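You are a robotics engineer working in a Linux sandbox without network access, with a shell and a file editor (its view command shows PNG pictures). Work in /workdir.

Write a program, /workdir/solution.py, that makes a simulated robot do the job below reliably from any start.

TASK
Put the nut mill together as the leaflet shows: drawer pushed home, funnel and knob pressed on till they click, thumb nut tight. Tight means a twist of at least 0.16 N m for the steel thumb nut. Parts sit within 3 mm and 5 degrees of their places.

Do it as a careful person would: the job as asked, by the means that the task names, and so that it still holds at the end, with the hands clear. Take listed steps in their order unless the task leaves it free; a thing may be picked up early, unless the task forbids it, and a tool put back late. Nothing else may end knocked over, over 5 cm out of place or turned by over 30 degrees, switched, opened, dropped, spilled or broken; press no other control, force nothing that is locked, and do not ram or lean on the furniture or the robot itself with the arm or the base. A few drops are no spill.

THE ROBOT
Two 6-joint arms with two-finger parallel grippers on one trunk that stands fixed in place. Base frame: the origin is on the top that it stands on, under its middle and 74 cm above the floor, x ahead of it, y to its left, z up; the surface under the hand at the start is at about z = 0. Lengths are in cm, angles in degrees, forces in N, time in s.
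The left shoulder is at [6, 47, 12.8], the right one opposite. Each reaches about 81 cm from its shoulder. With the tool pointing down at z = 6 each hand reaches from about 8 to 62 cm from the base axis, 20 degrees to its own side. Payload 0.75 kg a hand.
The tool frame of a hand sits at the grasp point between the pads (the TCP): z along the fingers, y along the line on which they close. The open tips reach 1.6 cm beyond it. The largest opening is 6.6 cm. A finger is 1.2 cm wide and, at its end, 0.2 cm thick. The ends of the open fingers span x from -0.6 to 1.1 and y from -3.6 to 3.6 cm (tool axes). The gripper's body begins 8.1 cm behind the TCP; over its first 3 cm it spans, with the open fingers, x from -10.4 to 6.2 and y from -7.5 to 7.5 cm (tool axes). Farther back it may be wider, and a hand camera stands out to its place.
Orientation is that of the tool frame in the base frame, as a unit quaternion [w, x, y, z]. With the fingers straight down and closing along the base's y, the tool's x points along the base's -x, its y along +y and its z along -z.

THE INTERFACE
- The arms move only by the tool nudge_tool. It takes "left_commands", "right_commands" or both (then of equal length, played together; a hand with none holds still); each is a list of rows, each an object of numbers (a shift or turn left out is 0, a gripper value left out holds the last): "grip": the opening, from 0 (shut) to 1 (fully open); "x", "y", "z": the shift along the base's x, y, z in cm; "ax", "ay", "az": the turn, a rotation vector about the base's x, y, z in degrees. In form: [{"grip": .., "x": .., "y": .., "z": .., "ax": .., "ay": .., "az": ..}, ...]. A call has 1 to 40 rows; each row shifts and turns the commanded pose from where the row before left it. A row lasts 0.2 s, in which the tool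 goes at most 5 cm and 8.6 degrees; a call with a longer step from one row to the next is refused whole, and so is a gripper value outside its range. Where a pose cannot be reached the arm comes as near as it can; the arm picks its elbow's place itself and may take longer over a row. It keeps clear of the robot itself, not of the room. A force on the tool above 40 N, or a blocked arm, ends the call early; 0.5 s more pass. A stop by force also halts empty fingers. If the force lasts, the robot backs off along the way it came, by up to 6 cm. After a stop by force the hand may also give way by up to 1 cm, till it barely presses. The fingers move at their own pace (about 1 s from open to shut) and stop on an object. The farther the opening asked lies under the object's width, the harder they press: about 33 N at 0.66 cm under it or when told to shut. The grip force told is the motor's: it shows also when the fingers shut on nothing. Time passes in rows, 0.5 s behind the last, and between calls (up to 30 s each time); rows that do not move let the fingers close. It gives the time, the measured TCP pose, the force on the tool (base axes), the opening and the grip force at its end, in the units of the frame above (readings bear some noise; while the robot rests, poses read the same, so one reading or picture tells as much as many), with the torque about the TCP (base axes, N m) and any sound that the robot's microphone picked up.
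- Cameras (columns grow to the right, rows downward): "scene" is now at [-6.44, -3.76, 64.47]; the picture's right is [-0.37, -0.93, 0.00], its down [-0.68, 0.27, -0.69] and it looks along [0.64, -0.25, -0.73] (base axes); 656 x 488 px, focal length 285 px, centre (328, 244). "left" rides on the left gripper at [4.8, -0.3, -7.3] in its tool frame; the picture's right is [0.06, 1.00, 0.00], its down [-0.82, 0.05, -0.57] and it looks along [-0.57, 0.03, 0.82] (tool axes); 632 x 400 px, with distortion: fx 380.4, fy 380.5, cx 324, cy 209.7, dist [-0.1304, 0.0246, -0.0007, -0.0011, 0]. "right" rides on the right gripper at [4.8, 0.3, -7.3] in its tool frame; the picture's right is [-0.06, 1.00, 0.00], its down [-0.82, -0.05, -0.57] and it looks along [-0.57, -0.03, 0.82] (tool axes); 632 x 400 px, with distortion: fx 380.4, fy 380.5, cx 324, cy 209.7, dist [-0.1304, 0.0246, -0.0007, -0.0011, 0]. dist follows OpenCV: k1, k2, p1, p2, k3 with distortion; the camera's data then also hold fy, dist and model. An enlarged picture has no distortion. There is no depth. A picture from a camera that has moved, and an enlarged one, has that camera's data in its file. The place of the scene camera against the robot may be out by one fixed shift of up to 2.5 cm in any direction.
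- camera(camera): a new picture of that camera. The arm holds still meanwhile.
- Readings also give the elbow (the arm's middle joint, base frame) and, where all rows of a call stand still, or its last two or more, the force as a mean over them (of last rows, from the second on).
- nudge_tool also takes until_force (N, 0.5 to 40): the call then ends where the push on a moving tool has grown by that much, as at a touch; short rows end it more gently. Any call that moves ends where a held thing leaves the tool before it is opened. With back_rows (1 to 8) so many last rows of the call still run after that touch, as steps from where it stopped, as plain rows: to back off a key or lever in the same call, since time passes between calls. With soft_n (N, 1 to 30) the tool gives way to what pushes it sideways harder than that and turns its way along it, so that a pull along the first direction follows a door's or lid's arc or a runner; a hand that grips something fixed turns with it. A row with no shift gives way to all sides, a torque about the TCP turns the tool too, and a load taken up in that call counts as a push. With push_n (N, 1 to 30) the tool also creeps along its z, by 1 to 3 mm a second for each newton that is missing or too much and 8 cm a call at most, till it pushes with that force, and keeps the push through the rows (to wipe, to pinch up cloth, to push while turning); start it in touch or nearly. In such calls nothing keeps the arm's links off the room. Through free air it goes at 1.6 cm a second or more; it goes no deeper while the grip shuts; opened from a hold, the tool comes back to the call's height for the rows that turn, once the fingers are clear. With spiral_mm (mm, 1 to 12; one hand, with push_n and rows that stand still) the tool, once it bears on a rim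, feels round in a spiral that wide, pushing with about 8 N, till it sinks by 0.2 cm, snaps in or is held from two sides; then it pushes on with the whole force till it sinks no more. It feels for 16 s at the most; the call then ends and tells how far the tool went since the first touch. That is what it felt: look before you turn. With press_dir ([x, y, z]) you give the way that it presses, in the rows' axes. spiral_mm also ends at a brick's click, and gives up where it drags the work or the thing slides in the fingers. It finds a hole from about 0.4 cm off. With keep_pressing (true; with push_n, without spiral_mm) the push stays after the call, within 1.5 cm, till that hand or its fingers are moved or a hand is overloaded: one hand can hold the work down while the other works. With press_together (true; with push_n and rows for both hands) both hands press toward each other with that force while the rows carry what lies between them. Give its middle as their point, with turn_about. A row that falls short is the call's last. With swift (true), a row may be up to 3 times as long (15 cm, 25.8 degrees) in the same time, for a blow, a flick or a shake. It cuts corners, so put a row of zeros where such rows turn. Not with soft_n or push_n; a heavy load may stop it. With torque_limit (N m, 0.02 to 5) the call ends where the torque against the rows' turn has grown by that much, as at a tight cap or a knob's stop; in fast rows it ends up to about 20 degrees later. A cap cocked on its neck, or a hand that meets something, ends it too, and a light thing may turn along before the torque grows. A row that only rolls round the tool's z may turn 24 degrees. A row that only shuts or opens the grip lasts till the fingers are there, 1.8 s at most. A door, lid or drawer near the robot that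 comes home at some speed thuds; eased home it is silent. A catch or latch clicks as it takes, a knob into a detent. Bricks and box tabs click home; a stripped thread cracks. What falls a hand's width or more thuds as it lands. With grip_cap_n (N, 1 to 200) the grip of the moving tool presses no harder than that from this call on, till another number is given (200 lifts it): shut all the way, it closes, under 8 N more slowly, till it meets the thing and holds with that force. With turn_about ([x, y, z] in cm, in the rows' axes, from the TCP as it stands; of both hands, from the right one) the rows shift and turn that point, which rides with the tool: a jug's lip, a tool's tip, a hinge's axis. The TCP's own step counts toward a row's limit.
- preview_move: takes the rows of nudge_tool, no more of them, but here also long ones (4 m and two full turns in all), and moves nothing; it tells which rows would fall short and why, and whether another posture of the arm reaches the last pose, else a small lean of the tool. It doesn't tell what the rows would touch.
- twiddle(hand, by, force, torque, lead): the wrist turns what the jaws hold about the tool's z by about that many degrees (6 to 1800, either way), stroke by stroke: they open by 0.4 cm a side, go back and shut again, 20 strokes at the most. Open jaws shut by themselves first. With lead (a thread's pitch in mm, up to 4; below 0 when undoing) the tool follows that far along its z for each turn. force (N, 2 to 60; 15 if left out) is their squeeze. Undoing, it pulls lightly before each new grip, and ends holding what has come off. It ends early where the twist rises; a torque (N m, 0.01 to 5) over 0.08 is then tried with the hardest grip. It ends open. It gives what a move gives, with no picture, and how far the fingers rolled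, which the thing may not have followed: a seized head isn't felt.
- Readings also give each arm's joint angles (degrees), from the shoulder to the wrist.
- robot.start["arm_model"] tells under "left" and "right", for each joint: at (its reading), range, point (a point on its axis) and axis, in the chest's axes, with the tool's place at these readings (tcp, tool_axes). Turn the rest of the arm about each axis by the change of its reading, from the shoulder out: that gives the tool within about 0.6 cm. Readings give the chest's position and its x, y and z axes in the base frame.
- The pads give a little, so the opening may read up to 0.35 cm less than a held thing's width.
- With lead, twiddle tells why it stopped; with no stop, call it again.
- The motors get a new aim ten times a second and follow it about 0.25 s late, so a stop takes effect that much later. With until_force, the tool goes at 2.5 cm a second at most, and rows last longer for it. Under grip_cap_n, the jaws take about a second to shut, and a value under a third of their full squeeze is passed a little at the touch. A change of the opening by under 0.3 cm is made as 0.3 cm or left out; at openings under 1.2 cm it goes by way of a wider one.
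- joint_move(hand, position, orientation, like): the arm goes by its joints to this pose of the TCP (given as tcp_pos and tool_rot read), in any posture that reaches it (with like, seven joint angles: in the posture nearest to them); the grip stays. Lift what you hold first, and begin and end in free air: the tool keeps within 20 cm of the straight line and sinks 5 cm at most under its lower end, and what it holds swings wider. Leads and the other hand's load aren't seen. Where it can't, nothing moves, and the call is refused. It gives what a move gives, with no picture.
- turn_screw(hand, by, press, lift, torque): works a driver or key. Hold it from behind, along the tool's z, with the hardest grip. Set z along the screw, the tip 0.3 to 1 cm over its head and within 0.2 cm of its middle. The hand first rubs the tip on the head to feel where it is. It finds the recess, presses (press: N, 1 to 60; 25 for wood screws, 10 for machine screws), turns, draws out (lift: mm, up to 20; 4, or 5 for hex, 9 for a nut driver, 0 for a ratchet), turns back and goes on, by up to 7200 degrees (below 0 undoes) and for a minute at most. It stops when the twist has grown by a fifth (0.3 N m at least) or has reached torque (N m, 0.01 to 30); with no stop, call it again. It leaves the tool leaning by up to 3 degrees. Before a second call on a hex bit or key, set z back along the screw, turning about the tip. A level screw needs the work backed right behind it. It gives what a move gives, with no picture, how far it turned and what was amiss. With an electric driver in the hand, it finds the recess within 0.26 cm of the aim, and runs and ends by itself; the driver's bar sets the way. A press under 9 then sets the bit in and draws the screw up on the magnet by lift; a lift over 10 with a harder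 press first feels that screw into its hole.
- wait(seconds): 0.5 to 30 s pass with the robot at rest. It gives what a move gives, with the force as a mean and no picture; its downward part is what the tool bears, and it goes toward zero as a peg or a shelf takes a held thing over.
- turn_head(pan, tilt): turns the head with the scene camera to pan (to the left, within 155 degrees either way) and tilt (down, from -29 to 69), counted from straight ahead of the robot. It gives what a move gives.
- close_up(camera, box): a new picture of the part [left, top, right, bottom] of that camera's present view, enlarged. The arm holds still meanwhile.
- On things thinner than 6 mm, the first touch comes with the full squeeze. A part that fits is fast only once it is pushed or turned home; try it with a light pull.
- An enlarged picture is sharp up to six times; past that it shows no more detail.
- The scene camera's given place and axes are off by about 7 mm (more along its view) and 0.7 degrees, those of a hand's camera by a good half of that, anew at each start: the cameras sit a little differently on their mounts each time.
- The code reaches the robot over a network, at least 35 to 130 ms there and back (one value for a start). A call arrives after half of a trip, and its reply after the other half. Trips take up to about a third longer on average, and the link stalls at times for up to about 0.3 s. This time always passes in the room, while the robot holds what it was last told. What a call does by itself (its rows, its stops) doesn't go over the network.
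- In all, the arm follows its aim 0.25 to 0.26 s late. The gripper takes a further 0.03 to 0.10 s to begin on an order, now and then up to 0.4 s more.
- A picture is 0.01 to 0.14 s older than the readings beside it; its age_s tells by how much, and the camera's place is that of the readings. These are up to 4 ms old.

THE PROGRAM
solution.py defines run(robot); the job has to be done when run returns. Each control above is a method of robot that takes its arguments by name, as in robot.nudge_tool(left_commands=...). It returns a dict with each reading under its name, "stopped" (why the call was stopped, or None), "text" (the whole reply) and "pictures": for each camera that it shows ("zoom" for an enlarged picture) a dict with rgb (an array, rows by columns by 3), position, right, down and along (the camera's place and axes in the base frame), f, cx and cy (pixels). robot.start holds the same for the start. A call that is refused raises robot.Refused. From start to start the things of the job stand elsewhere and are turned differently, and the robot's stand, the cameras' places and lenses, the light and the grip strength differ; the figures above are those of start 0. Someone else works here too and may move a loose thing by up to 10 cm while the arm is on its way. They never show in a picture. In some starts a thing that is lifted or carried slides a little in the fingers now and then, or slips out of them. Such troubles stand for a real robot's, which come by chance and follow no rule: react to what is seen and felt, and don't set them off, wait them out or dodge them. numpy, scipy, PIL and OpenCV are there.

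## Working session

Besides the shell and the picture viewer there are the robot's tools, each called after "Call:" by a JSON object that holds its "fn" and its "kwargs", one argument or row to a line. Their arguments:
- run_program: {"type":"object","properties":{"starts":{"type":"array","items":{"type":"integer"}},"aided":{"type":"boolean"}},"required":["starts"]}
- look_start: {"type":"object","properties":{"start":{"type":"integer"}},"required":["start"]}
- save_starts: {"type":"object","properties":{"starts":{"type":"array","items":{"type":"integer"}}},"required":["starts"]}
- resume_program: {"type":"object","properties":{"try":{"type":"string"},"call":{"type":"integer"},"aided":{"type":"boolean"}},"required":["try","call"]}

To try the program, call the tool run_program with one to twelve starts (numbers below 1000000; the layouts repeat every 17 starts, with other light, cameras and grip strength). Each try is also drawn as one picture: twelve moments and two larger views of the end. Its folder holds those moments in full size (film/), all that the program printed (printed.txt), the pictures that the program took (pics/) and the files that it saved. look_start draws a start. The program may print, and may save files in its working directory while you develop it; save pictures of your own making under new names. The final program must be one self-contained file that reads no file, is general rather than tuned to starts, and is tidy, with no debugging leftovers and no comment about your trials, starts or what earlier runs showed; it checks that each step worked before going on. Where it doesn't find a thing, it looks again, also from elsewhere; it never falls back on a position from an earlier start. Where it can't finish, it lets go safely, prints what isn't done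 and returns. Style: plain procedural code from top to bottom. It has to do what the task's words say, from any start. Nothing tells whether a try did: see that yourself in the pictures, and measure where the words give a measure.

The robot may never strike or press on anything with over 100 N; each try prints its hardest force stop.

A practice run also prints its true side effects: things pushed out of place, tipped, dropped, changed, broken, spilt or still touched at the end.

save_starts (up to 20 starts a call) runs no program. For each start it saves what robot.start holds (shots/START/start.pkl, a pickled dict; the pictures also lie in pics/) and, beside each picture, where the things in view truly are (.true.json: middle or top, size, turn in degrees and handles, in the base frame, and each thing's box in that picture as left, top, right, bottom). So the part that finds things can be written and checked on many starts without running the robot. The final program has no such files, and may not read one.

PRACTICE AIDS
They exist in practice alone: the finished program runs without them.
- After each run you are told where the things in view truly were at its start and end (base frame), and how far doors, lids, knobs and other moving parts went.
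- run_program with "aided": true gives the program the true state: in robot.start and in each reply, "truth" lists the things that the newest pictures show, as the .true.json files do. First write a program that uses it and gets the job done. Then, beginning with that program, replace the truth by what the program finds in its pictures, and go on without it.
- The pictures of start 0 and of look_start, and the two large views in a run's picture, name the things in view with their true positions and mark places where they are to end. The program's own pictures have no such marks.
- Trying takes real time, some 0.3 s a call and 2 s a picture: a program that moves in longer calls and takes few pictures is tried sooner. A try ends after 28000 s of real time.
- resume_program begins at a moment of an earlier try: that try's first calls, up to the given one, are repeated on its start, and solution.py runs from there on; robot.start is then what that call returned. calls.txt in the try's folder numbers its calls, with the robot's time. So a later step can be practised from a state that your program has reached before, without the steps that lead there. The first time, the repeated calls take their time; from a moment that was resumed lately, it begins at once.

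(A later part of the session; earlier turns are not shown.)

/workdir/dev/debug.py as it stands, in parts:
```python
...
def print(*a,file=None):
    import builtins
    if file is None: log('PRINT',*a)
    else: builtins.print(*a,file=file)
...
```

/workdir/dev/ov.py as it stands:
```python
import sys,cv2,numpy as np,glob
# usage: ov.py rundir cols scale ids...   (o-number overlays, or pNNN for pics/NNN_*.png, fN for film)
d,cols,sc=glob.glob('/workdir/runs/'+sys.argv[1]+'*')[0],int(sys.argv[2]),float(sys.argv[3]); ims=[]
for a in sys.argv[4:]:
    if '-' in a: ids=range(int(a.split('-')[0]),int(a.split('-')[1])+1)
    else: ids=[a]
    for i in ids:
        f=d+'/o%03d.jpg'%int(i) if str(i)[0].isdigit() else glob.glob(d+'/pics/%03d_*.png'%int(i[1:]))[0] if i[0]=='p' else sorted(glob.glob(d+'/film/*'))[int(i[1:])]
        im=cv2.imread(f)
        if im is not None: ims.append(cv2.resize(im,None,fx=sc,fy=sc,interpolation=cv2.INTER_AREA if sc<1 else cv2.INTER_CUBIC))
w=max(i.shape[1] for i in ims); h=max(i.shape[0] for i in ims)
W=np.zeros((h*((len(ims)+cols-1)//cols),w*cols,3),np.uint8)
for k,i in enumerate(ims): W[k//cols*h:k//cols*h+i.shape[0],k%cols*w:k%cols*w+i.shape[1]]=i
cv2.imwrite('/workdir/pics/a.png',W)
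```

View /workdir/runs/058_start223/film.png

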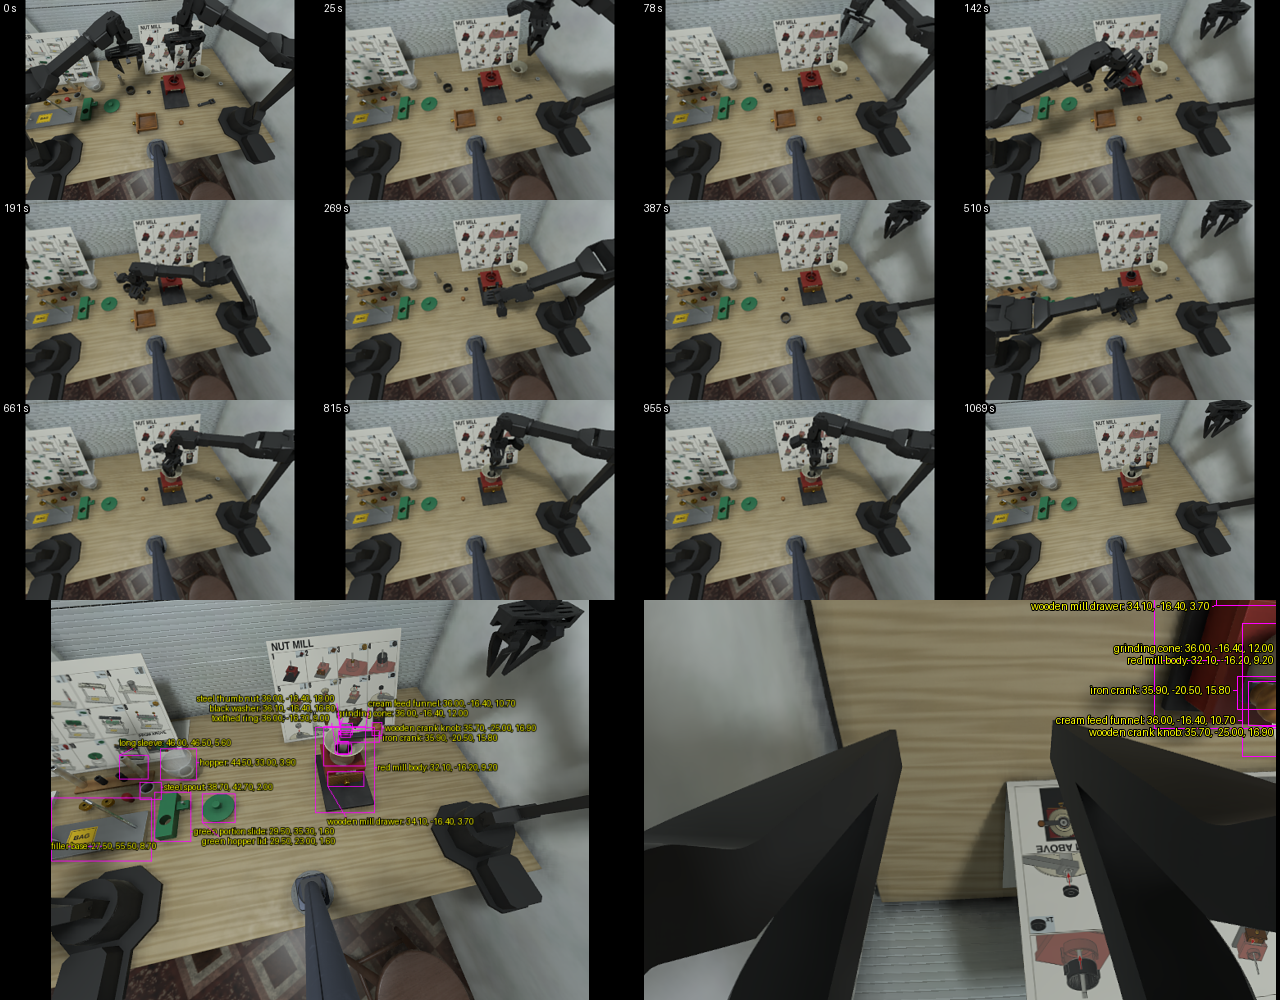

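```bash
cd /workdir; export OMP_NUM_THREADS=1 OPENBLAS_NUM_THREADS=1; python3 dev/ov.py 056_start206 3 0.6 p395 p397 p398 p420 p423 p477 && cp pics/a.png pics/b206.png; python3 dev/ov.py 056_start200 3 0.6 p286 p288 p289 p322 p325 p336; sed -n '390,425p' runs/056_start206/calls.txt | cut -c1-170
```

```text
390 631.7 s close_up
391 631.9 s close_up
392 632.1 s close_up
393 633.9 s close_up
394 635.6 s close_up
395 642.3 s close_up
396 656.6 s close_up
397 657.3 s close_up
398 658.0 s close_up
399 658.9 s close_up
400 677.5 s nudge_tool
401 678.7 s nudge_tool
402 678.8 s camera
403 679.0 s close_up
404 680.2 s close_up
405 698.9 s close_up
406 700.7 s close_up
407 702.5 s close_up
408 709.8 s nudge_tool
409 710.6 s nudge_tool
410 710.7 s camera
411 710.9 s close_up
412 712.1 s close_up
413 712.8 s close_up
414 718.1 s close_up
415 720.4 s close_up
416 723.8 s close_up
417 731.9 s nudge_tool
418 732.8 s nudge_tool
419 732.9 s camera
420 733.0 s close_up
421 736.5 s close_up
422 743.6 s close_up
423 748.0 s close_up
424 750.7 s close_up
425 757.7 s nudge_tool
```

View /workdir/pics/b206.png

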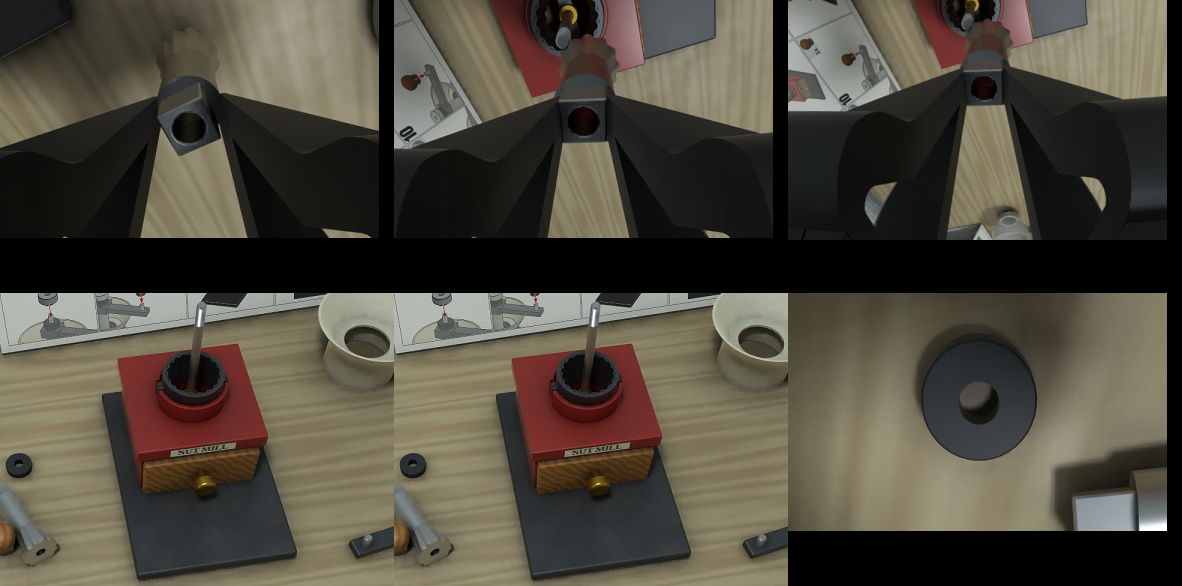

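View /workdir/pics/a.png

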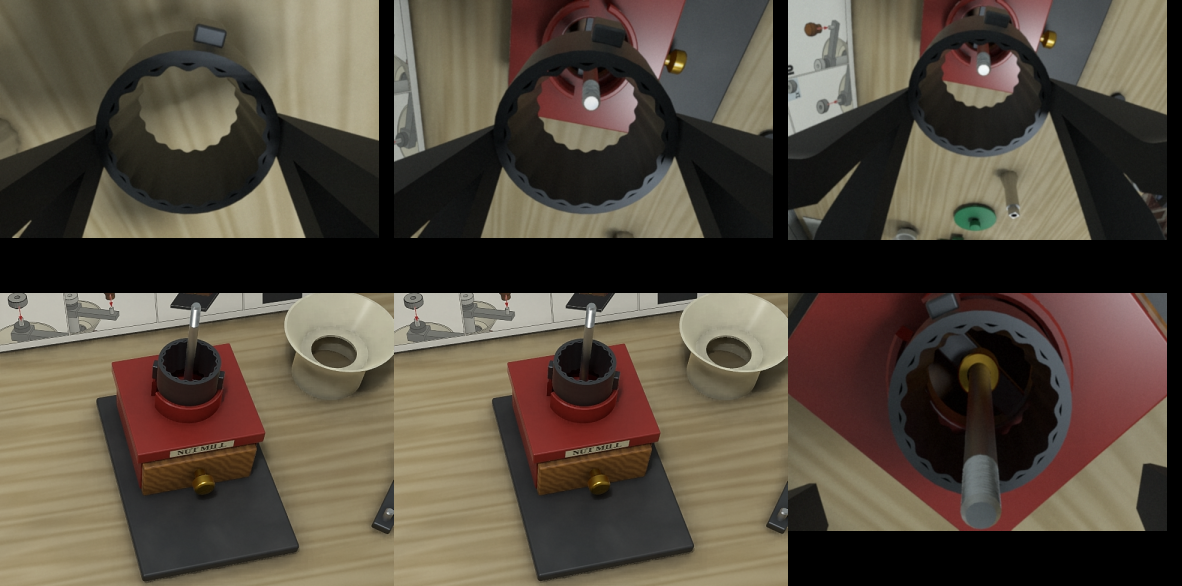

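```bash
cd /workdir; ls runs/056_start206/pics | sed -n '1,6p'; ls runs/056_start206/pics | grep -E "^(39[0-9]|4[0-2][0-9])_.*png" | tr '\n' ' '; echo; cat runs/056_start206/pics/398_*.json | head -c 600; echo; sed -n '300,392p' runs/056_start206/calls.txt | awk '{printf "%s:%s:%s ", $1,$2,$4}'; echo; cat src/i_fit.py
```

```text
000_left.json
000_left.png
000_right.json
000_right.png
000_scene.json
000_scene.png
395_zoom.png 397_zoom.png 398_right.png 420_zoom.png 423_zoom.png 424_zoom.png 425_scene.png 426_zoom.png 427_zoom.png 428_zoom.png 429_zoom.png 
{"position": [33.34, -19.13, 34.56], "right": [-0.9331, 0.3587, -0.0264], "down": [0.2755, 0.76, 0.5887], "along": [0.2312, 0.542, -0.808], "f": 380.4, "cx": 324.0, "cy": 209.7, "fy": 380.5, "dist": [-0.1304, 0.0246, -0.0007, -0.0011, 0], "model": "radial", "age_s": 0.031}
300:509.1:camera 301:509.2:close_up 302:509.5:close_up 303:509.7:close_up 304:509.9:close_up 305:510.1:close_up 306:510.2:close_up 307:510.4:close_up 308:511.2:close_up 309:512.4:close_up 310:519.4:nudge_tool 311:520.9:nudge_tool 312:521.0:close_up 313:523.0:nudge_tool 314:524.2:nudge_tool 315:525.2:nudge_tool 316:526.5:nudge_tool 317:527.7:nudge_tool 318:528.9:nudge_tool 319:530.1:nudge_tool 320:531.1:nudge_tool 321:532.1:nudge_tool 322:533.2:nudge_tool 323:534.2:nudge_tool 324:535.4:nudge_tool 325:537.2:nudge_tool 326:537.3:close_up 327:543.3:nudge_tool 328:543.4:close_up 329:545.7:nudge_tool 330:547.1:nudge_tool 331:548.5:nudge_tool 332:550.0:nudge_tool 333:551.0:nudge_tool 334:552.0:nudge_tool 335:553.0:nudge_tool 336:554.2:nudge_tool 337:555.3:nudge_tool 338:556.3:nudge_tool 339:558.5:nudge_tool 340:565.4:nudge_tool 341:572.4:nudge_tool 342:572.5:close_up 343:574.5:nudge_tool 344:575.7:nudge_tool 345:576.7:nudge_tool 346:577.7:nudge_tool 347:578.7:nudge_tool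 348:579.7:nudge_tool 349:581.0:nudge_tool 350:582.2:nudge_tool 351:583.4:nudge_tool 352:584.6:nudge_tool 353:585.8:nudge_tool 354:587.0:nudge_tool 355:588.8:nudge_tool 356:588.9:close_up 357:594.1:nudge_tool 358:594.2:close_up 359:595.1:camera 360:596.5:nudge_tool 361:597.5:nudge_tool 362:598.7:nudge_tool 363:599.7:nudge_tool 364:600.7:nudge_tool 365:601.8:nudge_tool 366:602.8:nudge_tool 367:603.8:nudge_tool 368:604.8:nudge_tool 369:606.0:nudge_tool 370:607.3:nudge_tool 371:608.6:nudge_tool 372:609.8:nudge_tool 373:611.0:nudge_tool 374:612.2:nudge_tool 375:613.4:nudge_tool 376:614.6:nudge_tool 377:615.6:nudge_tool 378:617.5:nudge_tool 379:621.5:nudge_tool 380:621.6:close_up 381:626.0:nudge_tool 382:628.9:nudge_tool 383:629.0:close_up 384:629.2:close_up 385:630.8:camera 386:631.0:close_up 387:631.2:close_up 388:631.4:close_up 389:631.6:close_up 390:631.7:close_up 391:631.9:close_up 392:632.1:close_up 


# ---------------------------------------------------------------- fitting the parts

NUT_TWIST, NUT_TWIST_LEAST = 0.36, 0.27
THREAD_PITCH = 0.125
PECKS = [[(0, 0, 0), (0, 0, 0)]] + [[(*moved(turn(z=angle), (radius, 0, 0))[:2], yaw)
                                     for angle, yaw in zip(range(first, 360, 90), (twist, -twist) * 2)]
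                                    for radius, first, twist in ((0.09, 0, 1.5), (0.16, 45, 3), (0.24, 0, 0))]
SEAT_PLAY = {'drawer': [0.4, 0.15, 0.03, 0, 0, 1], 'ring': [0.08, 0.08, 0.3, 2, 2, 5],
             'cone': [0.05, 0.05, 0.3, 0.5, 0.5, 10], 'crank': [0.08, 0.08, 0.2, 1.5, 1.5, 10],
             'knob': [0.4, 0.4, 0.3, 2, 2, 0]}


def look_at_mill(job, name, least):
    """With the hands out of the way, see how far short of its place a part sits; None if it is not on the mill."""
    stand_back(job.right)
    stand_back(job.left)
    view = mill_view(job)
    if not follow_mill(job, view, 7.0):
        raise Trouble('the mill is not where it was')
    if name == 'knob':
        view.blockers = things_in_sight(job, without='crank')
        refit_crank(job, view, job.place['crank'], [0.05, 0.05, 0.03, 0.5, 0.7, 10])
    view.blockers = things_in_sight(job, without=name)
    seat = nearest_seat(job, name, job.place.get(name, job.mill))
    if name == 'drawer':
        guesses = [seat @ shift(-out) for out in np.arange(0, 9.5, 0.5)]
    else:
        yaws = {'ring': (0, -30, 30, 60, 90, 120), 'cone': (0, -20, 20, 45), 'crank': (0, -8, 8)}.get(name, (0,))
        guesses = [seat @ shift(z=height) @ turn(z=yaw) @ (DROOP if name == 'crank' else np.eye(4))
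                   for height in np.arange(0, ENTRY[name], 0.4) for yaw in yaws]
    play = SEAT_PLAY.get(name, [0.08, 0.08, 0.3, 2, 2, 0])
    fits = []
    for guess in guesses:
        fits.append(fit_shape([view], SHAPES[name], guess, play, (7, 4, 3)))
        if fits[-1].support > 0.85:
            break
    fit = best_fit(fits)
    if fit.support < least:
        return None
    job.place[name] = fit.pose
    return short_of_seat(job, name)


def refit_crank(job, view, about, slack):
    """Measure the crank anew, as it turns freely and hangs a little."""
    crank = job.place['crank']
    fit = best_fit(fit_shape([view], SHAPES['crank'], crank, slack, (12, 8, 5, 3), about, crank @ turn(z=yaw))
                   for yaw in np.array([0, -0.6, 0.6, -1.2, 1.2]) * slack[5])
    if fit.support > 0.5:
        job.place['crank'] = fit.pose
    return fit


def aim_at_seat(arm):
    """Bring the held part over its way in, look at both it and the mill, and choose the seat."""
    job, name = arm.job, arm.held
    cost, seat = best_seat(arm, name, arm.grip, opening(arm), least=-0.5)
    if np.isinf(cost):
        put_down(arm)
        raise Trouble(f'the {name} cannot be fitted as it sits in the hand')
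    travel(arm, carrying(arm, way_in(name, seat)[0]))
    measure_grip(arm)
    view = hand_view(arm)
    view.blockers.append((SHAPES[name], view.tool @ arm.grip))
    if name == 'knob':
        view.blockers += things_in_sight(job, without='crank')
        found = refit_crank(job, view, seat, [0.4, 0.4, 0.06, 0.5, 0.5, 3]).support > 0.5
    elif name == 'drawer':
        mill = job.mill
        found = follow_mill(job, mill_view(job), 3.0)
        move_mill(job, job.mill if pose_gap(mill, job.mill) > 0.15 else mill)
    else:
        found = follow_mill(job, view, seat[2, 3] + GATE[name])
    if not found:
        raise Trouble('the mill is not where it was')
    return nearest_seat(job, name, seat)


def height_over(arm, seat):
    return (inverse(seat) @ tool(arm) @ arm.grip)[2, 3]


def peck(arm, line):
    """Try to lead the held part into its fit along the axis of this pose."""
    name, way = arm.held, -line[:3, 2]
    gate = GATE[name]
    if not advance(arm, carrying(arm, line @ shift(z=gate + 0.35)), way, 0.25):
        return False
    settle(arm, carrying(arm, line @ shift(z=gate + 0.3)), arm.grip[:3, 3], aside=0.07)
    advance(arm, carrying(arm, line @ shift(z=gate - 0.55)), way, 0.2, loose=0.04)
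    if height_over(arm, line) > gate - 0.27:
        return False
    for yaw in (0, 3, -3, 6, -6) if name in ('ring', 'crank') else (0,):
        advance(arm, carrying(arm, way_in(name, line)[-1] @ turn(z=yaw)), way, 0.6 if gate > 1.5 else 0.25, loose=0.12,
                ease=0.0 if name == 'nut' else 0.6)
        if height_over(arm, line) < ENTERED[name]:
            return True
    return False


def lead_on(arm):
    """Lead the held part down over the shaft, collar or pin, feeling about where it meets a rim."""
    name = arm.held
    for pecks in PECKS:
        seat = aim_at_seat(arm)
        glide(arm, carrying(arm, seat @ shift(z=ENTRY[name] + 1.3)))
        advance(arm, carrying(arm, seat @ shift(z=GATE[name] + 1.2)), -seat[:3, 2], 1.0)
        for x, y, yaw in pecks:
            if peck(arm, seat @ standing(x, y, yaw * bool(PERIOD[name]))):
                return
            glide(arm, shift(z=max(0.8, GATE[name] + 0.8 - height_over(arm, seat))) @ tool(arm), 0.5)
        glide(arm, shift(z=ENTRY[name] + 2 - height_over(arm, seat)) @ tool(arm), 1.0)
    put_down(arm)
    raise Trouble(f'the {name} does not go on')


def lead_drawer_in(arm):
    """Put the drawer's back end into the mill and slide it half way in."""
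    for asides in ((0, 0.15, -0.15), (0, 0.3, -0.3)):
        seat = aim_at_seat(arm)
        way, (_, level, inside) = seat[:3, 0], way_in('drawer', seat)
        glide(arm, carrying(arm, level @ shift(-0.6, 0, 0.3)))
        back_end = moved(arm.grip, (10, 0, 1))
        for aside in asides:
            settle(arm, carrying(arm, level @ shift(0.9, aside, 0)), back_end, aside=0.07, height=0.15)
            if advance(arm, carrying(arm, level @ shift(2.6, aside, 0)), way, 0.4):
                advance(arm, carrying(arm, inside), way, 0.6, loose=0.05)
                return
            glide(arm, carrying(arm, level), step=0.4)
        glide(arm, carrying(arm, level @ shift(-1.4, 0, 2)))
    put_down(arm)
    raise Trouble('the drawer does not go into the mill')


def put_on(arm):
    """Put the held part on the mill and take the hand off it."""
    job, name = arm.job, arm.held
    job.clicks = 0
    if name == 'drawer':
        lead_drawer_in(arm)
        return let_go(arm, 4.5)
    lead_on(arm)
    if name == 'nut':
        roll_wrist(arm, 150, 10, torque_limit=0.15)
    let_go(arm, max(4.0, SHAFT_TOP + 2 - moved(tool(arm), (0, 0, TIP))[2]))


def push_pose(job, point, direction, width, yaws, tilts):
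    """The best pose of the right hand that has its fingertips at a point and leans toward a direction."""
    arm, points = job.right, obstacles(job, without='drawer')
    poses = [shift(*point) @ turn(z=direction + yaw) @ turn(y=180 - tilt * np.cos(np.radians(yaw)))
             @ shift(-PAD_MIDDLE, 0, -TIP) for yaw in yaws for tilt in tilts]
    return min(poses, key=lambda pose: strain(arm, [pose @ shift(z=-1), pose @ shift(z=-HOVER)], width, points, -0.3))


def push_drawer(arm, out):
    """Ease the drawer home with the fingertips on either side of its knob."""
    job, seat = arm.job, arm.job.mill @ SEATS['drawer']
    way = seat[:3, 0]
    home = push_pose(job, moved(seat, (-1.3, 0, 2.2)), heading(seat), 4.8, (0, 180), (35,))
    travel(arm, shift(z=4) @ shift(*-(out + 1.5) * way) @ home)
    set_opening(arm, 4.8)
    glide(arm, shift(*-(out + 1.5) * way) @ home)
    settle(arm, shift(*-(out + 0.8) * way) @ home, aside=0.15)
    advance(arm, shift(*-0.8 * way) @ home, way, 0.6, loose=0.1)
    advance(arm, shift(*0.7 * way) @ home, way, 0.2, loose=0.35)
    job.place['drawer'] = seat
    glide(arm, shift(*-2.5 * way) @ tool(arm))
    back_off(arm, 5)


def press_on(arm, name, stride):
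    """Press the funnel by its inner shoulder, or the knob by its top, harder by `stride` till it clicks."""
    job = arm.job
    height, width, above = (3.35, 5.3, 11) if name == 'funnel' else (3.1, 0.6, 4)
    pose = push_pose(job, moved(turned_seats(job, name)[0], (0, 0, height)), 0, width, range(0, 360, 15), (0,))
    travel(arm, shift(z=above) @ pose)
    set_opening(arm, width)
    glide(arm, shift(z=2) @ pose)
    settle(arm, shift(z=1.4) @ pose, aside=0.1, height=0.2, tries=5)
    advance(arm, shift(z=-1) @ pose, DOWN, 0.3, loose=0.1, ease=0.0)
    for _ in range(int(4 / stride)):
        deeper = shift(z=tool(arm)[2, 3] - pose[2, 3] - stride) @ pose
        if job.clicks or not glide(arm, deeper, may_stop=True):
            break
    glide(arm, shift(z=above + 2) @ pose)


def roll_wrist(arm, angle, step, **options):
    """Turn only the last joint, to this angle; False if the twist rose on the way."""
    start = angles_now(arm)
    rolls = np.linspace(start[5], angle, 2 + int(abs(angle - start[5]) / step))[1:]
    return play_rows(arm, [np.r_[start[:5], roll] for roll in rolls], may_stop=True, **options)


def over_nut(arm, yaw, height):
    return standing(*arm.job.mill[:2, 3], yaw, height + 0.3 + TIP) @ turn(x=180)


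def regrip_nut(arm, height, roll, squeeze):
    """Open, wind the wrist back and take the nut anew, with the tool's axis on the shaft."""
    set_opening(arm, 4.0)
    roll_wrist(arm, roll, 22)
    settle(arm, over_nut(arm, heading(tool(arm)), height), aside=0.09, tries=6)
    set_opening(arm, 0.0, grip_cap_n=squeeze)
    if not 2.5 < opening(arm) < 3.3:
        raise Trouble('the nut is not between the fingers')


def twist_till_tight(arm):
    """Turn on in small steps; True once the twist has reached its mark, False if the nut just runs."""
    twist = most = 0.0
    for _ in range(20):
        roll_wrist(arm, angles_now(arm)[5] + 1.5, 2)
        last, twist = twist, arm.job.reply[arm.hand + '_moment'][2]
        most = max(most, min(last, twist))
        if most >= NUT_TWIST:
            break
    return most >= NUT_TWIST_LEAST


def tighten_nut(arm):
    """Run the nut down in long light strokes, then tighten it with the full grip."""
    job, lowest = arm.job, SEATS['nut'][2, 3]
    height = max(lowest, job.place['nut'][2, 3])
    yaw = min(range(0, 360, 20), key=lambda each: abs(angles_for(arm, over_nut(arm, each, height))[5] + 120))
    travel(arm, over_nut(arm, yaw, height + 4))
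    set_opening(arm, FULL_OPENING)
    if not follow_mill(job, hand_view(arm), height):
        raise Trouble('the mill is not where it was')
    advance(arm, over_nut(arm, yaw, height + 0.2), DOWN, 1.0)
    for _ in range(12):
        regrip_nut(arm, height, -150, 15)
        if height > lowest + 0.6:
            glide(arm, shift(z=-0.4) @ tool(arm))
        running = roll_wrist(arm, 150, 10, torque_limit=0.1)
        height = max(lowest, height - THREAD_PITCH * (angles_now(arm)[5] + 150) / 360)
        if not running:
            regrip_nut(arm, height, -30, 200)
            if twist_till_tight(arm):
                set_opening(arm, 4.2)
                return back_off(arm, 4)
    raise Trouble('the nut does not come tight')


def point_crank(job):
    """Turn the crank by its knob to point as the leaflet shows."""
    arm, knob = job.right, job.place['knob']
    miss = wrap(heading(job.mill @ SEATS['crank']) - heading(job.place['crank']))
    if abs(miss) > 1.3:
        points = obstacles(job)
        close_on(arm, 'knob', min(grasps('knob', True), key=lambda grasp: pick_strain(arm, knob, grasp, points)))
        start = tool(arm)
        for yaw in np.linspace(0, miss, 2 + int(abs(miss) / 6))[1:]:
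            swing = job.mill @ turn(z=yaw) @ inverse(job.mill)
            glide(arm, swing @ start, step=0.4)
        settle(arm, swing @ start, aside=0.1, tries=5)
        job.place['crank'] = swing @ job.place['crank']
        let_go(arm, 4.0)
```

```bash
cd /workdir; cat > dev/peek.py <<'E'
import numpy as np
def run(robot):
    s = robot.start
    for k in ('left_tcp_pos','left_tool_rot','left_gripper_width','left_wrist_force','right_tcp_pos','right_tool_rot','right_gripper_width','right_wrist_force'):
        print(k, s[k])
    for cam in ('left', 'right'):
        r = robot.camera(camera=cam)
        for t in r.get('truth', []):
            if any(w in str(t.get('name')) for w in ('cone', 'ring', 'body', 'knob', 'crank')):
                print(cam, {k: v for k, v in t.items() if k not in ('box',)})
    r = robot.close_up(camera='scene', box=[250, 120, 410, 240])
E
cp dev/peek.py solution.py; cat src/h_hold.py; grep -n "^GATE\|^ENTRY\|^ENTERED" -A2 src/*.py
```

```text
# ---------------------------------------------------------------- choosing a hold

HOVER = 6.0
DOWN = np.array([0, 0, -1.0])


def turned_seats(job, name):
    """The poses in which a part is in its place."""
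    seat = job.mill @ SEATS[name]
    if name == 'crank' and 'cone' in job.fitted:
        seat = seat @ turn(z=wrap(heading(job.place['cone']) - heading(seat), 90))
    if name == 'knob' and 'crank' in job.fitted:
        seat = job.place['crank'] @ PIN
    return [seat @ turn(z=yaw) for yaw in range(0, 360, PERIOD[name] or 20)]


def nearest_seat(job, name, pose):
    return min(turned_seats(job, name), key=lambda seat: abs(wrap(heading(seat) - heading(pose))))


def short_of_seat(job, name, pose=None):
    """How far out along its way in a part sits on the mill; None if it is elsewhere."""
    pose = job.place[name] if pose is None else pose
    x, y, z = moved(inverse(turned_seats(job, name)[0]), pose[:3, 3])
    if name == 'drawer':
        return -x if -10 < x < 1 and np.hypot(y, z) < 0.8 else None
    return z if np.hypot(x, y) < 0.7 and -1 < z < ENTRY[name] + 0.1 else None


def way_in(name, seat):
    """The poses through which a part is led, from above to where it is let go."""
    if name == 'drawer':
        return [seat @ shift(-13, 0, 3), seat @ shift(-11.6, 0, 0.1), seat @ shift(-5.5, 0, 0.1)]
    heights = ENTRY[name] + (3.5 if name == 'knob' else 2.0), ENTRY[name], 2.7 if name == 'bush' else 0.0
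    return [seat @ shift(z=height) for height in heights]


def strain(arm, poses, width, points, least):
    """How awkward these poses of the tool are; infinite if one is barred."""
    hulls, worst = hand_hulls(width, arm.job.margin), 0.0
    for pose in poses:
        angles = angles_for(arm, pose)
        room = clearance(arm, angles, hulls, points, low=True)
        if room < least:
            return np.inf
        spare = np.minimum(angles - JOINT_LOW, JOINT_HIGH - angles)
        worst = max(worst, 2 * np.exp(-spare / 8).sum() + abs(angles[5]) / 150 + 3 * max(0.0, 1 - room))
    return worst


def pick_strain(arm, pose, grasp, points, least=0.3):
    """How awkward it is to take a part so."""
    at = pose @ grasp.pose
    cost = strain(arm, [at, at @ shift(z=-2.5), shift(z=4) @ at], grasp.opening, points, least)
    if np.isinf(cost):
        return cost
    return cost + strain(arm, [at @ shift(z=-HOVER)], FULL_OPENING, points, 2.5 * least) / 2


def hold_cost(arm, pose, grasp, points):
    """All that speaks against a hold; if one like it has failed, that counts, and two such bar it."""
    failures = sum(pose_gap(pose @ grasp.pose, failed) < 3.5 for failed in arm.failed)
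    return grasp.cost + 2 * failures + pick_strain(arm, pose, grasp, points) if failures < 2 else np.inf


def best_seat(arm, name, grip, width, least=0.0):
    """The least strain of fitting a part that sits so in the hand, and the seat for that."""
    points = obstacles(arm.job, without=name)
    return min(((strain(arm, [pose @ inverse(grip) for pose in way_in(name, seat)], width, points, least), seat)
                for seat in turned_seats(arm.job, name)), key=lambda item: item[0])


def fitting_grasp(job, name, pose):
    """The best hold in which the right hand can take a part from this pose and fit it, or None."""
    arm, best, least = job.right, None, np.inf
    points = np.vstack([obstacles(job, without=name), moved(pose, POINTS[name])])
    options = [(hold_cost(arm, pose, grasp, points), grasp) for grasp in grasps(name, True)]
    for cost, grasp in sorted(options, key=lambda item: item[0]):
        if cost >= least or (best is not None and not PERIOD[name] and name != 'funnel'):
            break
        cost += best_seat(arm, name, inverse(grasp.pose), grasp.width)[0]
        if cost < least:
            best, least = grasp, cost
    return best


def free_spots(job, name, attitude):
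    """Poses on bare table for a part that leans so, in a list for each spot; the handy and roomy spots first."""
    front = -15 if name == 'drawer' or 'drawer' in job.fitted else -28
    lane = moved(job.mill, table_grid((front, -8), (8, 9), 2.0).reshape(-1, 3))
    others = np.vstack([obstacles(job, without=name), job.specks, lane,
                        *(middle_of(other, pose) for other, pose in job.place.items() if other != name)])
    others = np.unique(np.round(others[:, :2] * 2), axis=0) / 2
    rest, yaws, spots = resting(name, attitude), range(0, 360, 30), []
    half = moved(rest, POINTS[name]).max(0)[:2]
    for x, y in itertools.product(range(6, 46, 3), range(-48, 15, 3)):
        near = others[np.linalg.norm(others - (x, y), axis=1) < np.hypot(*half) + 5] - (x, y)
        rooms = [np.linalg.norm((np.abs(near @ turn(z=yaw)[:2, :2]) - half).clip(0), axis=1).min(initial=5)
                 for yaw in yaws]
        enough = max(2.0, np.median(rooms) - 1.5)
        poses = [standing(x, y, yaw) @ rest for yaw, room in zip(yaws, rooms) if room > enough]
        if poses:
            spots.append((np.hypot(x - 15, y + 8) / 12 - np.median(rooms), poses))
    return [poses for _, poses in sorted(spots, key=lambda spot: spot[0])]


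def set_down_attitudes(name, pose):
    """The attitudes in which a part that was taken from this pose may be put down, the best first."""
    if not is_tipped(pose):
        return [UPRIGHT]
    if name == 'crank' and is_upside_down(pose):
        return [ON_END, TIPPED[name][2]]
    if name in ('drawer', 'crank'):
        return [leaning(np.sign(pose[2, 1]) * SELF_RIGHTING[name])]
    return [leaning(SELF_RIGHTING[name]), TIPPED[name][0]] + [FALLS_ON_ITS_SIDE, UPSIDE_DOWN] * is_upside_down(pose)


def rolled_to(name, spot, hold):
    """A spot at which a round part leans, with the part rolled so that the hand in this hold is on its upper side."""
    if name in ('drawer', 'crank') or not 1 < lean(spot) < 179:
        return spot
    down, along = -spot[2, :2], hold[:2, 2]
    return spot @ turn(z=np.degrees(np.arctan2(*down[::-1]) - np.arctan2(*along[::-1])))


def is_handy(job, name, pose):
    """Whether the right hand can fit a part from this pose or, if it has tipped over, can swing it up."""
    if not is_tipped(pose):
        return fitting_grasp(job, name, pose) is not None
    points, steepest = obstacles(job, without=name), 0.83 if is_upside_down(pose) else -0.6
    return any(pick_strain(job.right, pose, grasp, points) < 3
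               for grasp in carrying_grasps(name, pose) if grasp.pose[2, 2] < steepest)


def plan_relay(job, name):
    """An arm, a hold and a free spot by which a part can be brought to where it is handy; or None."""
    pose, others = job.place[name], obstacles(job, without=name)
    points = np.vstack([others, moved(pose, POINTS[name])])
    options = [(hold_cost(arm, pose, grasp, points) + (arm is job.left), arm, grasp)
               for arm in (job.right, job.left) if arm.sightings for grasp in carrying_grasps(name, pose)]
    options = sorted((option for option in options if np.isfinite(option[0])), key=lambda option: option[0])
    for attitude in set_down_attitudes(name, pose):
        spots = free_spots(job, name, attitude)[:40]
        for _, arm, grasp in options[:12] + options[12::4]:
            for poses in spots:
                choices = [rolled_to(name, spot, grasp.pose) for spot in poses]
                costs = [pick_strain(arm, spot, grasp, others) for spot in choices]
                for index in np.argsort(costs)[:3]:
                    if costs[index] < 4 and is_handy(job, name, settled(name, choices[index])):
                        return arm, grasp, choices[index]
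    return None


# ---------------------------------------------------------------- taking and putting down

def look_closely(arm, name):
    """Refine a part's pose with the hand's camera."""
    job, pose = arm.job, arm.job.place[name]
    view = hand_view(arm, padded(moved(pose, POINTS[name]), 1.8))
    view.blockers += things_in_sight(job, without=name)
    fit = fit_near(view, name, pose, 1.5, sink=0.25)
    if (job.upset or fit.support < 0.7) and short_of_seat(job, name) is None:
        spot = *middle_of(name, pose)[:2], underside(name, pose)
        other = fit_any_way(job, view, name, spot, 1.5 + np.ptp(POINTS[name]) / 2)
        fit = other if other.merit > 1.1 * fit.merit else fit
    if fit.support < 0.5:
        job.mirages[name].append(job.place.pop(name)[:2, 3])
        raise Trouble(f'the {name} is not where it was')
    job.place[name] = spun(view, name, fit).pose


def fit_in_hand(view, name, grip):
    """The best fit of a held part; one that has slid in the fingers has to show clearly better."""
    shape, pads, expected = SHAPES[name], view.tool @ PADS, view.tool @ grip
    spin = 4.0 if name in ('ring', 'cone') else 0.5
    roll = 0.4 if name in ('drawer', 'crank') else 1.0
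    fit = best_fit((fit_shape([view], shape, expected, [0.3, 0.04, 0.15, roll, 3.0, spin], reaches, pads)
                    for reaches in ((6, 4, 3), (12, 8, 5, 3), (24, 16, 10, 6, 4, 3))), by='score')
    if fit.support > 0.85 and fit.score > 0.5:
        return fit
    slides = [shift(z=-0.3), shift(z=0.4), shift(z=0.9), shift(0.4), shift(-0.4), turn(x=5 * roll), turn(x=-5 * roll),
              *(turn(y=sign * pitch) for pitch in (7, 18, 32, 48, 64) for sign in (-1, 1))]
    slack = [0.5, 0.1, 0.5, 4 * roll ** 2, 8, spin + 1.5]
    slid = best_fit((fit_shape([view], shape, pads @ slide @ inverse(pads) @ expected, slack,
                               (20, 14, 10, 6, 4, 3), pads) for slide in slides), by='score')
    return slid if slid.score > (1.0 if slid.support > fit.support + 0.1 else 1.12) * fit.score else fit


def measure_grip(arm):
    """Measure how the part sits between the fingers."""
    name = arm.held
    view = hand_view(arm, padded(moved(tool(arm) @ arm.grip, POINTS[name]), 1.0))
    view.blockers += things_in_sight(arm.job)
    fit = fit_in_hand(view, name, arm.grip)
    if opening(arm) < 0.5 * arm.grasp.width - 0.3 or (name == 'funnel' and fit.support < 0.4):
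        arm.held = None
        raise Trouble(f'the {name} is not in the hand')
    if fit.support > 0.45:
        arm.grip = inverse(view.tool) @ spun(view, name, fit).pose
    return fit


def squared_up(grip, grasp, name):
    """A part's pose in the hand once the closing fingers have centred and aligned it."""
    x, _, z, _, pitch, spin = numbers(inverse(PADS) @ grip @ grasp.pose @ PADS)
    return PADS @ motion([x, 0, z, 0, pitch, spin * (name in ('ring', 'cone'))]) @ inverse(grasp.closed @ PADS)


def close_on(arm, name, grasp):
    """Go to a part, look at it and close the fingers on it in this hold."""
    job = arm.job
    stand_back(other_arm(arm))
    planned, arm.fitting = job.place[name] @ grasp.pose, False
    travel(arm, planned @ shift(z=-HOVER))
    if opening(arm) < FULL_OPENING - 0.3:
        set_opening(arm, FULL_OPENING)
    arm.failed.append(planned)
    look_closely(arm, name)
    pose = shift(z=max(0.0, -underside(name, job.place[name]))) @ job.place[name]
    if pose_gap(planned, pose @ grasp.pose) > 2.5 or np.isinf(pick_strain(arm, pose, grasp, obstacles(job), 0.05)):
        raise Surprise(f'the {name} needs another hold')
    goal = arm.failed[-1] = job.place[name] @ grasp.pose
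    set_opening(arm, grasp.opening)
    glide(arm, goal @ shift(z=-grasp.approach))
    settle(arm, goal @ shift(z=0.3 - grasp.approach), aside=0.15, height=0.3, tries=4)
    if not advance(arm, goal @ shift(z=-0.2), goal[:3, 2], 0.8):
        raise Trouble(f'the fingers met something on their way to the {name}')
    settle(arm, goal, aside=0.1, height=0.15)
    set_opening(arm, 0.0, grip_cap_n=200)
    arm.held, arm.grasp, arm.taken_from = name, grasp, job.place.pop(name)
    job.mirages[name].clear()
    arm.grip = squared_up(inverse(tool(arm)) @ arm.taken_from, grasp, name)


def take(arm, name, grasp):
    """Take a part in this hold and lift it clear."""
    lift = 7.0 if short_of_seat(arm.job, name) is None else max(7.0, ENTRY[name] + 1.5)
    close_on(arm, name, grasp)
    glide(arm, shift(z=lift) @ tool(arm))
    measure_grip(arm)
    arm.failed.pop()


def carrying(arm, pose):
    """The tool's pose that has the held part at this pose."""
    return pose @ inverse(arm.grip)


def let_go(arm, distance):
    """Open the fingers and draw them off the part."""
    name, pose = arm.held, tool(arm) @ arm.grip
    arm.job.place[name], arm.held = pose, None
    set_opening(arm, min(opening(arm) + 1.2, FULL_OPENING))
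    back_off(arm, distance)


def back_off(arm, distance):
    glide(arm, tool(arm) @ shift(z=-distance), step=1.0)


def set_down_pose(arm, poses):
    """The least strain of putting the held part down in one of these poses, the tool's pose for that, and the spot.

    Where the part has slid in the fingers the hand makes up for that as far as it can, and the table does the rest.
    """
    points, options = obstacles(arm.job), []
    for share, each in itertools.product((0, 0.5, 1), poses):
        hold = inverse(between(arm.grip, inverse(arm.grasp.closed), share))
        spot = rolled_to(arm.held, each, hold)
        goal = shift(z=-max(0.0, underside(arm.held, spot @ hold @ arm.grip))) @ spot @ hold
        way = [shift(z=0.3) @ goal, shift(z=4) @ goal, goal @ shift(z=-5)]
        options.append((share + strain(arm, way, opening(arm) + 1.2, points, 0.2), goal, spot))
    return min(options, key=lambda option: option[0])


def put_down(arm, wanted=None):
    """Put what the hand holds down on the wanted spot or, failing that, on the next handy one."""
    job, name = arm.job, arm.held
    if wanted is None:
        measure_grip(arm)
    spots = (poses for each in set_down_attitudes(name, arm.taken_from) for poses in free_spots(job, name, each))
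    for poses in itertools.chain([] if wanted is None else [[wanted]], spots):
        cost, goal, spot = set_down_pose(arm, poses)
        if cost < 5:
            travel(arm, shift(z=4 - underside(name, goal @ arm.grip)) @ goal)
            measure_grip(arm)
            cost, goal, spot = set_down_pose(arm, [spot])
        if cost < 5:
            if advance(arm, shift(z=1.0) @ goal, DOWN, 1.0):
                advance(arm, goal, DOWN, 0.3)
            if underside(name, tool(arm) @ arm.grip) < 0.75:
                let_go(arm, arm.grasp.approach + 2)
                job.place[name] = settled(name, job.place[name])
                return
            glide(arm, shift(z=5) @ tool(arm))
            job.specks = np.vstack([job.specks, moved(spot, POINTS[name])])
    raise Trouble(f'there is no free spot for the {name}')


def relay(job, name):
    """Bring a part to a free spot within easy reach of the right hand, with less margin where room is scarce."""
    try:
        for job.margin in MARGINS:
            plan = plan_relay(job, name)
            if plan is not None:
                arm, grasp, spot = plan
                take(arm, name, grasp)
                put_down(arm, spot)
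                return True
        return False
    finally:
        job.margin = MARGINS[0]
src/d_parts.py:54:ENTRY = {name: SHAFT_TOP - seat[2, 3] for name, seat in SEATS.items()} | {'drawer': 0.0, 'knob': 1.25}
src/d_parts.py:55:GATE = ENTRY | {'ring': 1.96, 'funnel': 1.96, 'crank': 1.42}
src/d_parts.py:56:ENTERED = {'bush': 10.5, 'ring': 0.6, 'cone': 8.0, 'funnel': 0.9, 'crank': 0.6, 'washer': 1.3, 'nut': 1.05, 'knob': 0.6}
src/d_parts.py-57-
src/d_parts.py-58-# The attitudes in which a part lies still once it has tipped over, and a roll from which it falls back on its base.
```

Call:
{"fn": "resume_program", "kwargs": {
  "try": "056_start206",
  "call": 377,
  "aided": true
}}

```text
start 206: the program ran to its end; ended at 616 s after 3 calls; force stops 0; side effects: none; picture: runs/059_start206/film.png
truly, at the start (base frame, cm): red mill body middle [32.1, -16.2, 9.2], turned -92.0 degrees; wooden mill drawer middle [15.1, 4.4, 2.3], turned 177.0 degrees; toothed ring middle [38.3, 11.2, 1.5], turned 21.0 degrees; brass bush middle [46.4, -11.0, 0.5], turned 135.0 degrees; grinding cone middle [46.0, 16.8, 4.3], turned 15.0 degrees; iron crank middle [21.3, -34.1, 1.1], turned 97.0 degrees; black washer middle [35.8, -0.2, 0.4], turned -89.0 degrees; cream feed funnel middle [42.8, -37.6, 3.2], turned -164.0 degrees; wooden crank knob middle [11.5, -15.2, 1.6], turned 119.0 degrees; steel thumb nut middle [33.7, -49.4, 0.8], turned -30.0 degrees; green hopper lid middle [29.5, 23.0, 1.6], turned 90.0 degrees; leaflet middle [61.4, -20.8, 13.3], turned -90.0 degrees; hopper middle [44.5, 33.0, 3.9], turned 90.0 degrees; green portion slide middle [29.5, 35.3, 1.6], turned 0.0 degrees; steel spout middle [38.7, 42.7, 2.0], turned 90.0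 degrees
truly, at the end (base frame, cm): red mill body middle [32.1, -16.2, 9.2], turned -92.0 degrees; wooden mill drawer middle [34.1, -16.3, 3.7], turned -92.0 degrees; toothed ring middle [36.0, -16.4, 9.0], turned -93.0 degrees; brass bush middle [36.0, -16.4, 7.2], turned 157.0 degrees; grinding cone middle [30.2, -0.1, 1.3], turned -65.0 degrees; iron crank middle [21.3, -34.1, 1.1], turned 97.0 degrees; black washer middle [36.6, 0.5, 0.4], turned -91.0 degrees; cream feed funnel middle [42.8, -37.6, 3.2], turned -164.0 degrees; wooden crank knob middle [27.9, 2.8, 1.6], turned 89.0 degrees; steel thumb nut middle [33.7, -49.4, 0.8], turned -30.0 degrees; leaflet middle [61.4, -20.8, 13.3], turned -90.0 degrees; long sleeve middle [46.0, 46.5, 5.6], turned 90.0 degrees; steel spout middle [38.7, 42.7, 2.0], turned 90.0 degrees; filler base middle [27.5, 55.5, 8.7], turned -90.0 degrees; green portion slide middle [29.5, 35.3, 1.6], turned 0.0 degrees; hopper middle [44.5, 33.0, 3.9], turned 90.0 degrees
left_tcp_pos [31.12, 47.0, 33.91]
left_tool_rot [0.024, -0.002, 1.0, -0.002]
left_gripper_width 3.21
left_wrist_force [1.1, -0.1, 0.3]
right_tcp_pos [37.5, -17.29, 21.81]
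right_tool_rot [0.015, -0.564, 0.825, -0.029]
right_gripper_width 2.56
right_wrist_force [1.9, 0.9, 1.7]
left {'name': 'red mill body', 'centre': [32.1, -16.2, 9.2], 'size': [15.0, 21.8, 18.5], 'yaw': -92.0, 'tilt': 0, 'foot_top_z': [0.0, 18.5]}
left {'name': 'toothed ring', 'centre': [36.0, -16.4, 9.0], 'size': [6.5, 5.5, 3.0], 'yaw': -93.0, 'tilt': 0, 'foot_top_z': [7.5, 10.5]}
left {'name': 'grinding cone', 'centre': [31.8, -2.8, 1.4], 'size': [3.3, 3.1, 8.6], 'yaw': 131.0, 'tilt': 94, 'foot_top_z': [-1.2, 4.0]}
left {'name': 'iron crank', 'centre': [21.3, -34.1, 1.1], 'size': [11.1, 3.0, 2.2], 'yaw': 97.0, 'tilt': 0, 'foot_top_z': [0.0, 2.2]}
left {'name': 'wooden crank knob', 'centre': [27.9, 2.8, 1.6], 'size': [2.7, 2.7, 3.2], 'yaw': 89.0, 'tilt': 0, 'foot_top_z': [0.0, 3.2]}
right {'name': 'red mill body', 'centre': [32.1, -16.2, 9.2], 'size': [15.0, 21.8, 18.5], 'yaw': -92.0, 'tilt': 0, 'foot_top_z': [0.0, 18.5]}
right {'name': 'toothed ring', 'centre': [36.0, -16.4, 9.0], 'size': [6.5, 5.5, 3.0], 'yaw': -93.0, 'tilt': 0, 'foot_top_z': [7.5, 10.5]}
right {'name': 'grinding cone', 'centre': [31.0, -1.5, 1.3], 'size': [3.3, 3.1, 8.6], 'yaw': -70.0, 'tilt': 95, 'foot_top_z': [-1.2, 3.8]}
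right {'name': 'iron crank', 'centre': [21.3, -34.1, 1.1], 'size': [11.1, 3.0, 2.2], 'yaw': 97.0, 'tilt': 0, 'foot_top_z': [0.0, 2.2]}
right {'name': 'wooden crank knob', 'centre': [27.9, 2.8, 1.6], 'size': [2.7, 2.7, 3.2], 'yaw': 89.0, 'tilt': 0, 'foot_top_z': [0.0, 3.2]}
```

```bash
cd /workdir; cp final_a.py solution.py; md5sum solution.py; ls runs | tail -2
```

```text
2c04926256a50c74e360155d56ba0b09  solution.py
058_start223
059_start206
```

```bash
cd /workdir; cp dev/peek.py solution.py
```

```text
(no output)
```

Call:
{"fn": "resume_program", "kwargs": {
  "try": "056_start206",
  "call": 366,
  "aided": true
}}

```text
start 206: the program ran to its end; ended at 603 s after 3 calls; force stops 0; side effects: mill cone is still touched; picture: runs/060_start206/film.png
truly, at the start (base frame, cm): red mill body middle [32.1, -16.2, 9.2], turned -92.0 degrees; wooden mill drawer middle [15.1, 4.4, 2.3], turned 177.0 degrees; toothed ring middle [38.3, 11.2, 1.5], turned 21.0 degrees; brass bush middle [46.4, -11.0, 0.5], turned 135.0 degrees; grinding cone middle [46.0, 16.8, 4.3], turned 15.0 degrees; iron crank middle [21.3, -34.1, 1.1], turned 97.0 degrees; black washer middle [35.8, -0.2, 0.4], turned -89.0 degrees; cream feed funnel middle [42.8, -37.6, 3.2], turned -164.0 degrees; wooden crank knob middle [11.5, -15.2, 1.6], turned 119.0 degrees; steel thumb nut middle [33.7, -49.4, 0.8], turned -30.0 degrees; green hopper lid middle [29.5, 23.0, 1.6], turned 90.0 degrees; leaflet middle [61.4, -20.8, 13.3], turned -90.0 degrees; hopper middle [44.5, 33.0, 3.9], turned 90.0 degrees; green portion slide middle [29.5, 35.3, 1.6], turned 0.0 degrees; steel spout middle [38.7, 42.7, 2.0], turned 90.0 degrees
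truly, at the end (base frame, cm): red mill body middle [32.1, -16.2, 9.2], turned -92.0 degrees; wooden mill drawer middle [34.1, -16.2, 3.7], turned -92.0 degrees; toothed ring middle [36.0, -16.4, 9.0], turned -93.0 degrees; brass bush middle [36.0, -16.3, 7.2], turned 157.0 degrees; grinding cone middle [36.3, -15.4, 20.5], turned -18.0 degrees; iron crank middle [21.3, -34.1, 1.1], turned 97.0 degrees; black washer middle [35.8, -0.2, 0.4], turned -89.0 degrees; cream feed funnel middle [42.8, -37.6, 3.2], turned -164.0 degrees; wooden crank knob middle [27.9, 2.8, 1.6], turned 89.0 degrees; steel thumb nut middle [33.7, -49.4, 0.8], turned -30.0 degrees; leaflet middle [61.4, -20.8, 13.3], turned -90.0 degrees; long sleeve middle [46.0, 46.5, 5.6], turned 90.0 degrees; steel spout middle [38.7, 42.7, 2.0], turned 90.0 degrees; filler base middle [27.5, 55.5, 8.7], turned -90.0 degrees; green portion slide middle [29.5, 35.3, 1.6], turned 0.0 degrees; hopper middle [44.5, 33.0, 3.9], turned 90.0 degrees
left_tcp_pos [31.14, 46.99, 33.88]
left_tool_rot [0.024, -0.002, 1.0, -0.002]
left_gripper_width 3.21
left_wrist_force [1.6, -0.2, 0.5]
right_tcp_pos [35.97, -15.69, 25.06]
right_tool_rot [0.014, -0.581, 0.814, -0.015]
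right_gripper_width 1.36
right_wrist_force [8.3, 9.9, 2.9]
left {'name': 'red mill body', 'centre': [32.1, -16.2, 9.2], 'size': [15.0, 21.8, 18.5], 'yaw': -92.0, 'tilt': 0, 'foot_top_z': [0.0, 18.5]}
left {'name': 'toothed ring', 'centre': [36.0, -16.4, 9.0], 'size': [6.5, 5.5, 3.0], 'yaw': -93.0, 'tilt': 0, 'foot_top_z': [7.5, 10.5]}
left {'name': 'grinding cone', 'centre': [36.3, -15.4, 20.5], 'size': [3.3, 3.1, 8.6], 'yaw': -18.0, 'tilt': 18, 'foot_top_z': [15.9, 25.1]}
left {'name': 'iron crank', 'centre': [21.3, -34.1, 1.1], 'size': [11.1, 3.0, 2.2], 'yaw': 97.0, 'tilt': 0, 'foot_top_z': [0.0, 2.2]}
left {'name': 'wooden crank knob', 'centre': [27.9, 2.8, 1.6], 'size': [2.7, 2.7, 3.2], 'yaw': 89.0, 'tilt': 0, 'foot_top_z': [0.0, 3.2]}
right {'name': 'red mill body', 'centre': [32.1, -16.2, 9.2], 'size': [15.0, 21.8, 18.5], 'yaw': -92.0, 'tilt': 0, 'foot_top_z': [0.0, 18.5]}
right {'name': 'toothed ring', 'centre': [36.0, -16.4, 9.0], 'size': [6.5, 5.5, 3.0], 'yaw': -93.0, 'tilt': 0, 'foot_top_z': [7.5, 10.5]}
right {'name': 'grinding cone', 'centre': [36.3, -15.4, 20.5], 'size': [3.3, 3.1, 8.6], 'yaw': -18.0, 'tilt': 18, 'foot_top_z': [15.9, 25.1]}
right {'name': 'iron crank', 'centre': [21.3, -34.1, 1.1], 'size': [11.1, 3.0, 2.2], 'yaw': 97.0, 'tilt': 0, 'foot_top_z': [0.0, 2.2]}
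right {'name': 'wooden crank knob', 'centre': [27.9, 2.8, 1.6], 'size': [2.7, 2.7, 3.2], 'yaw': 89.0, 'tilt': 0, 'foot_top_z': [0.0, 3.2]}
```

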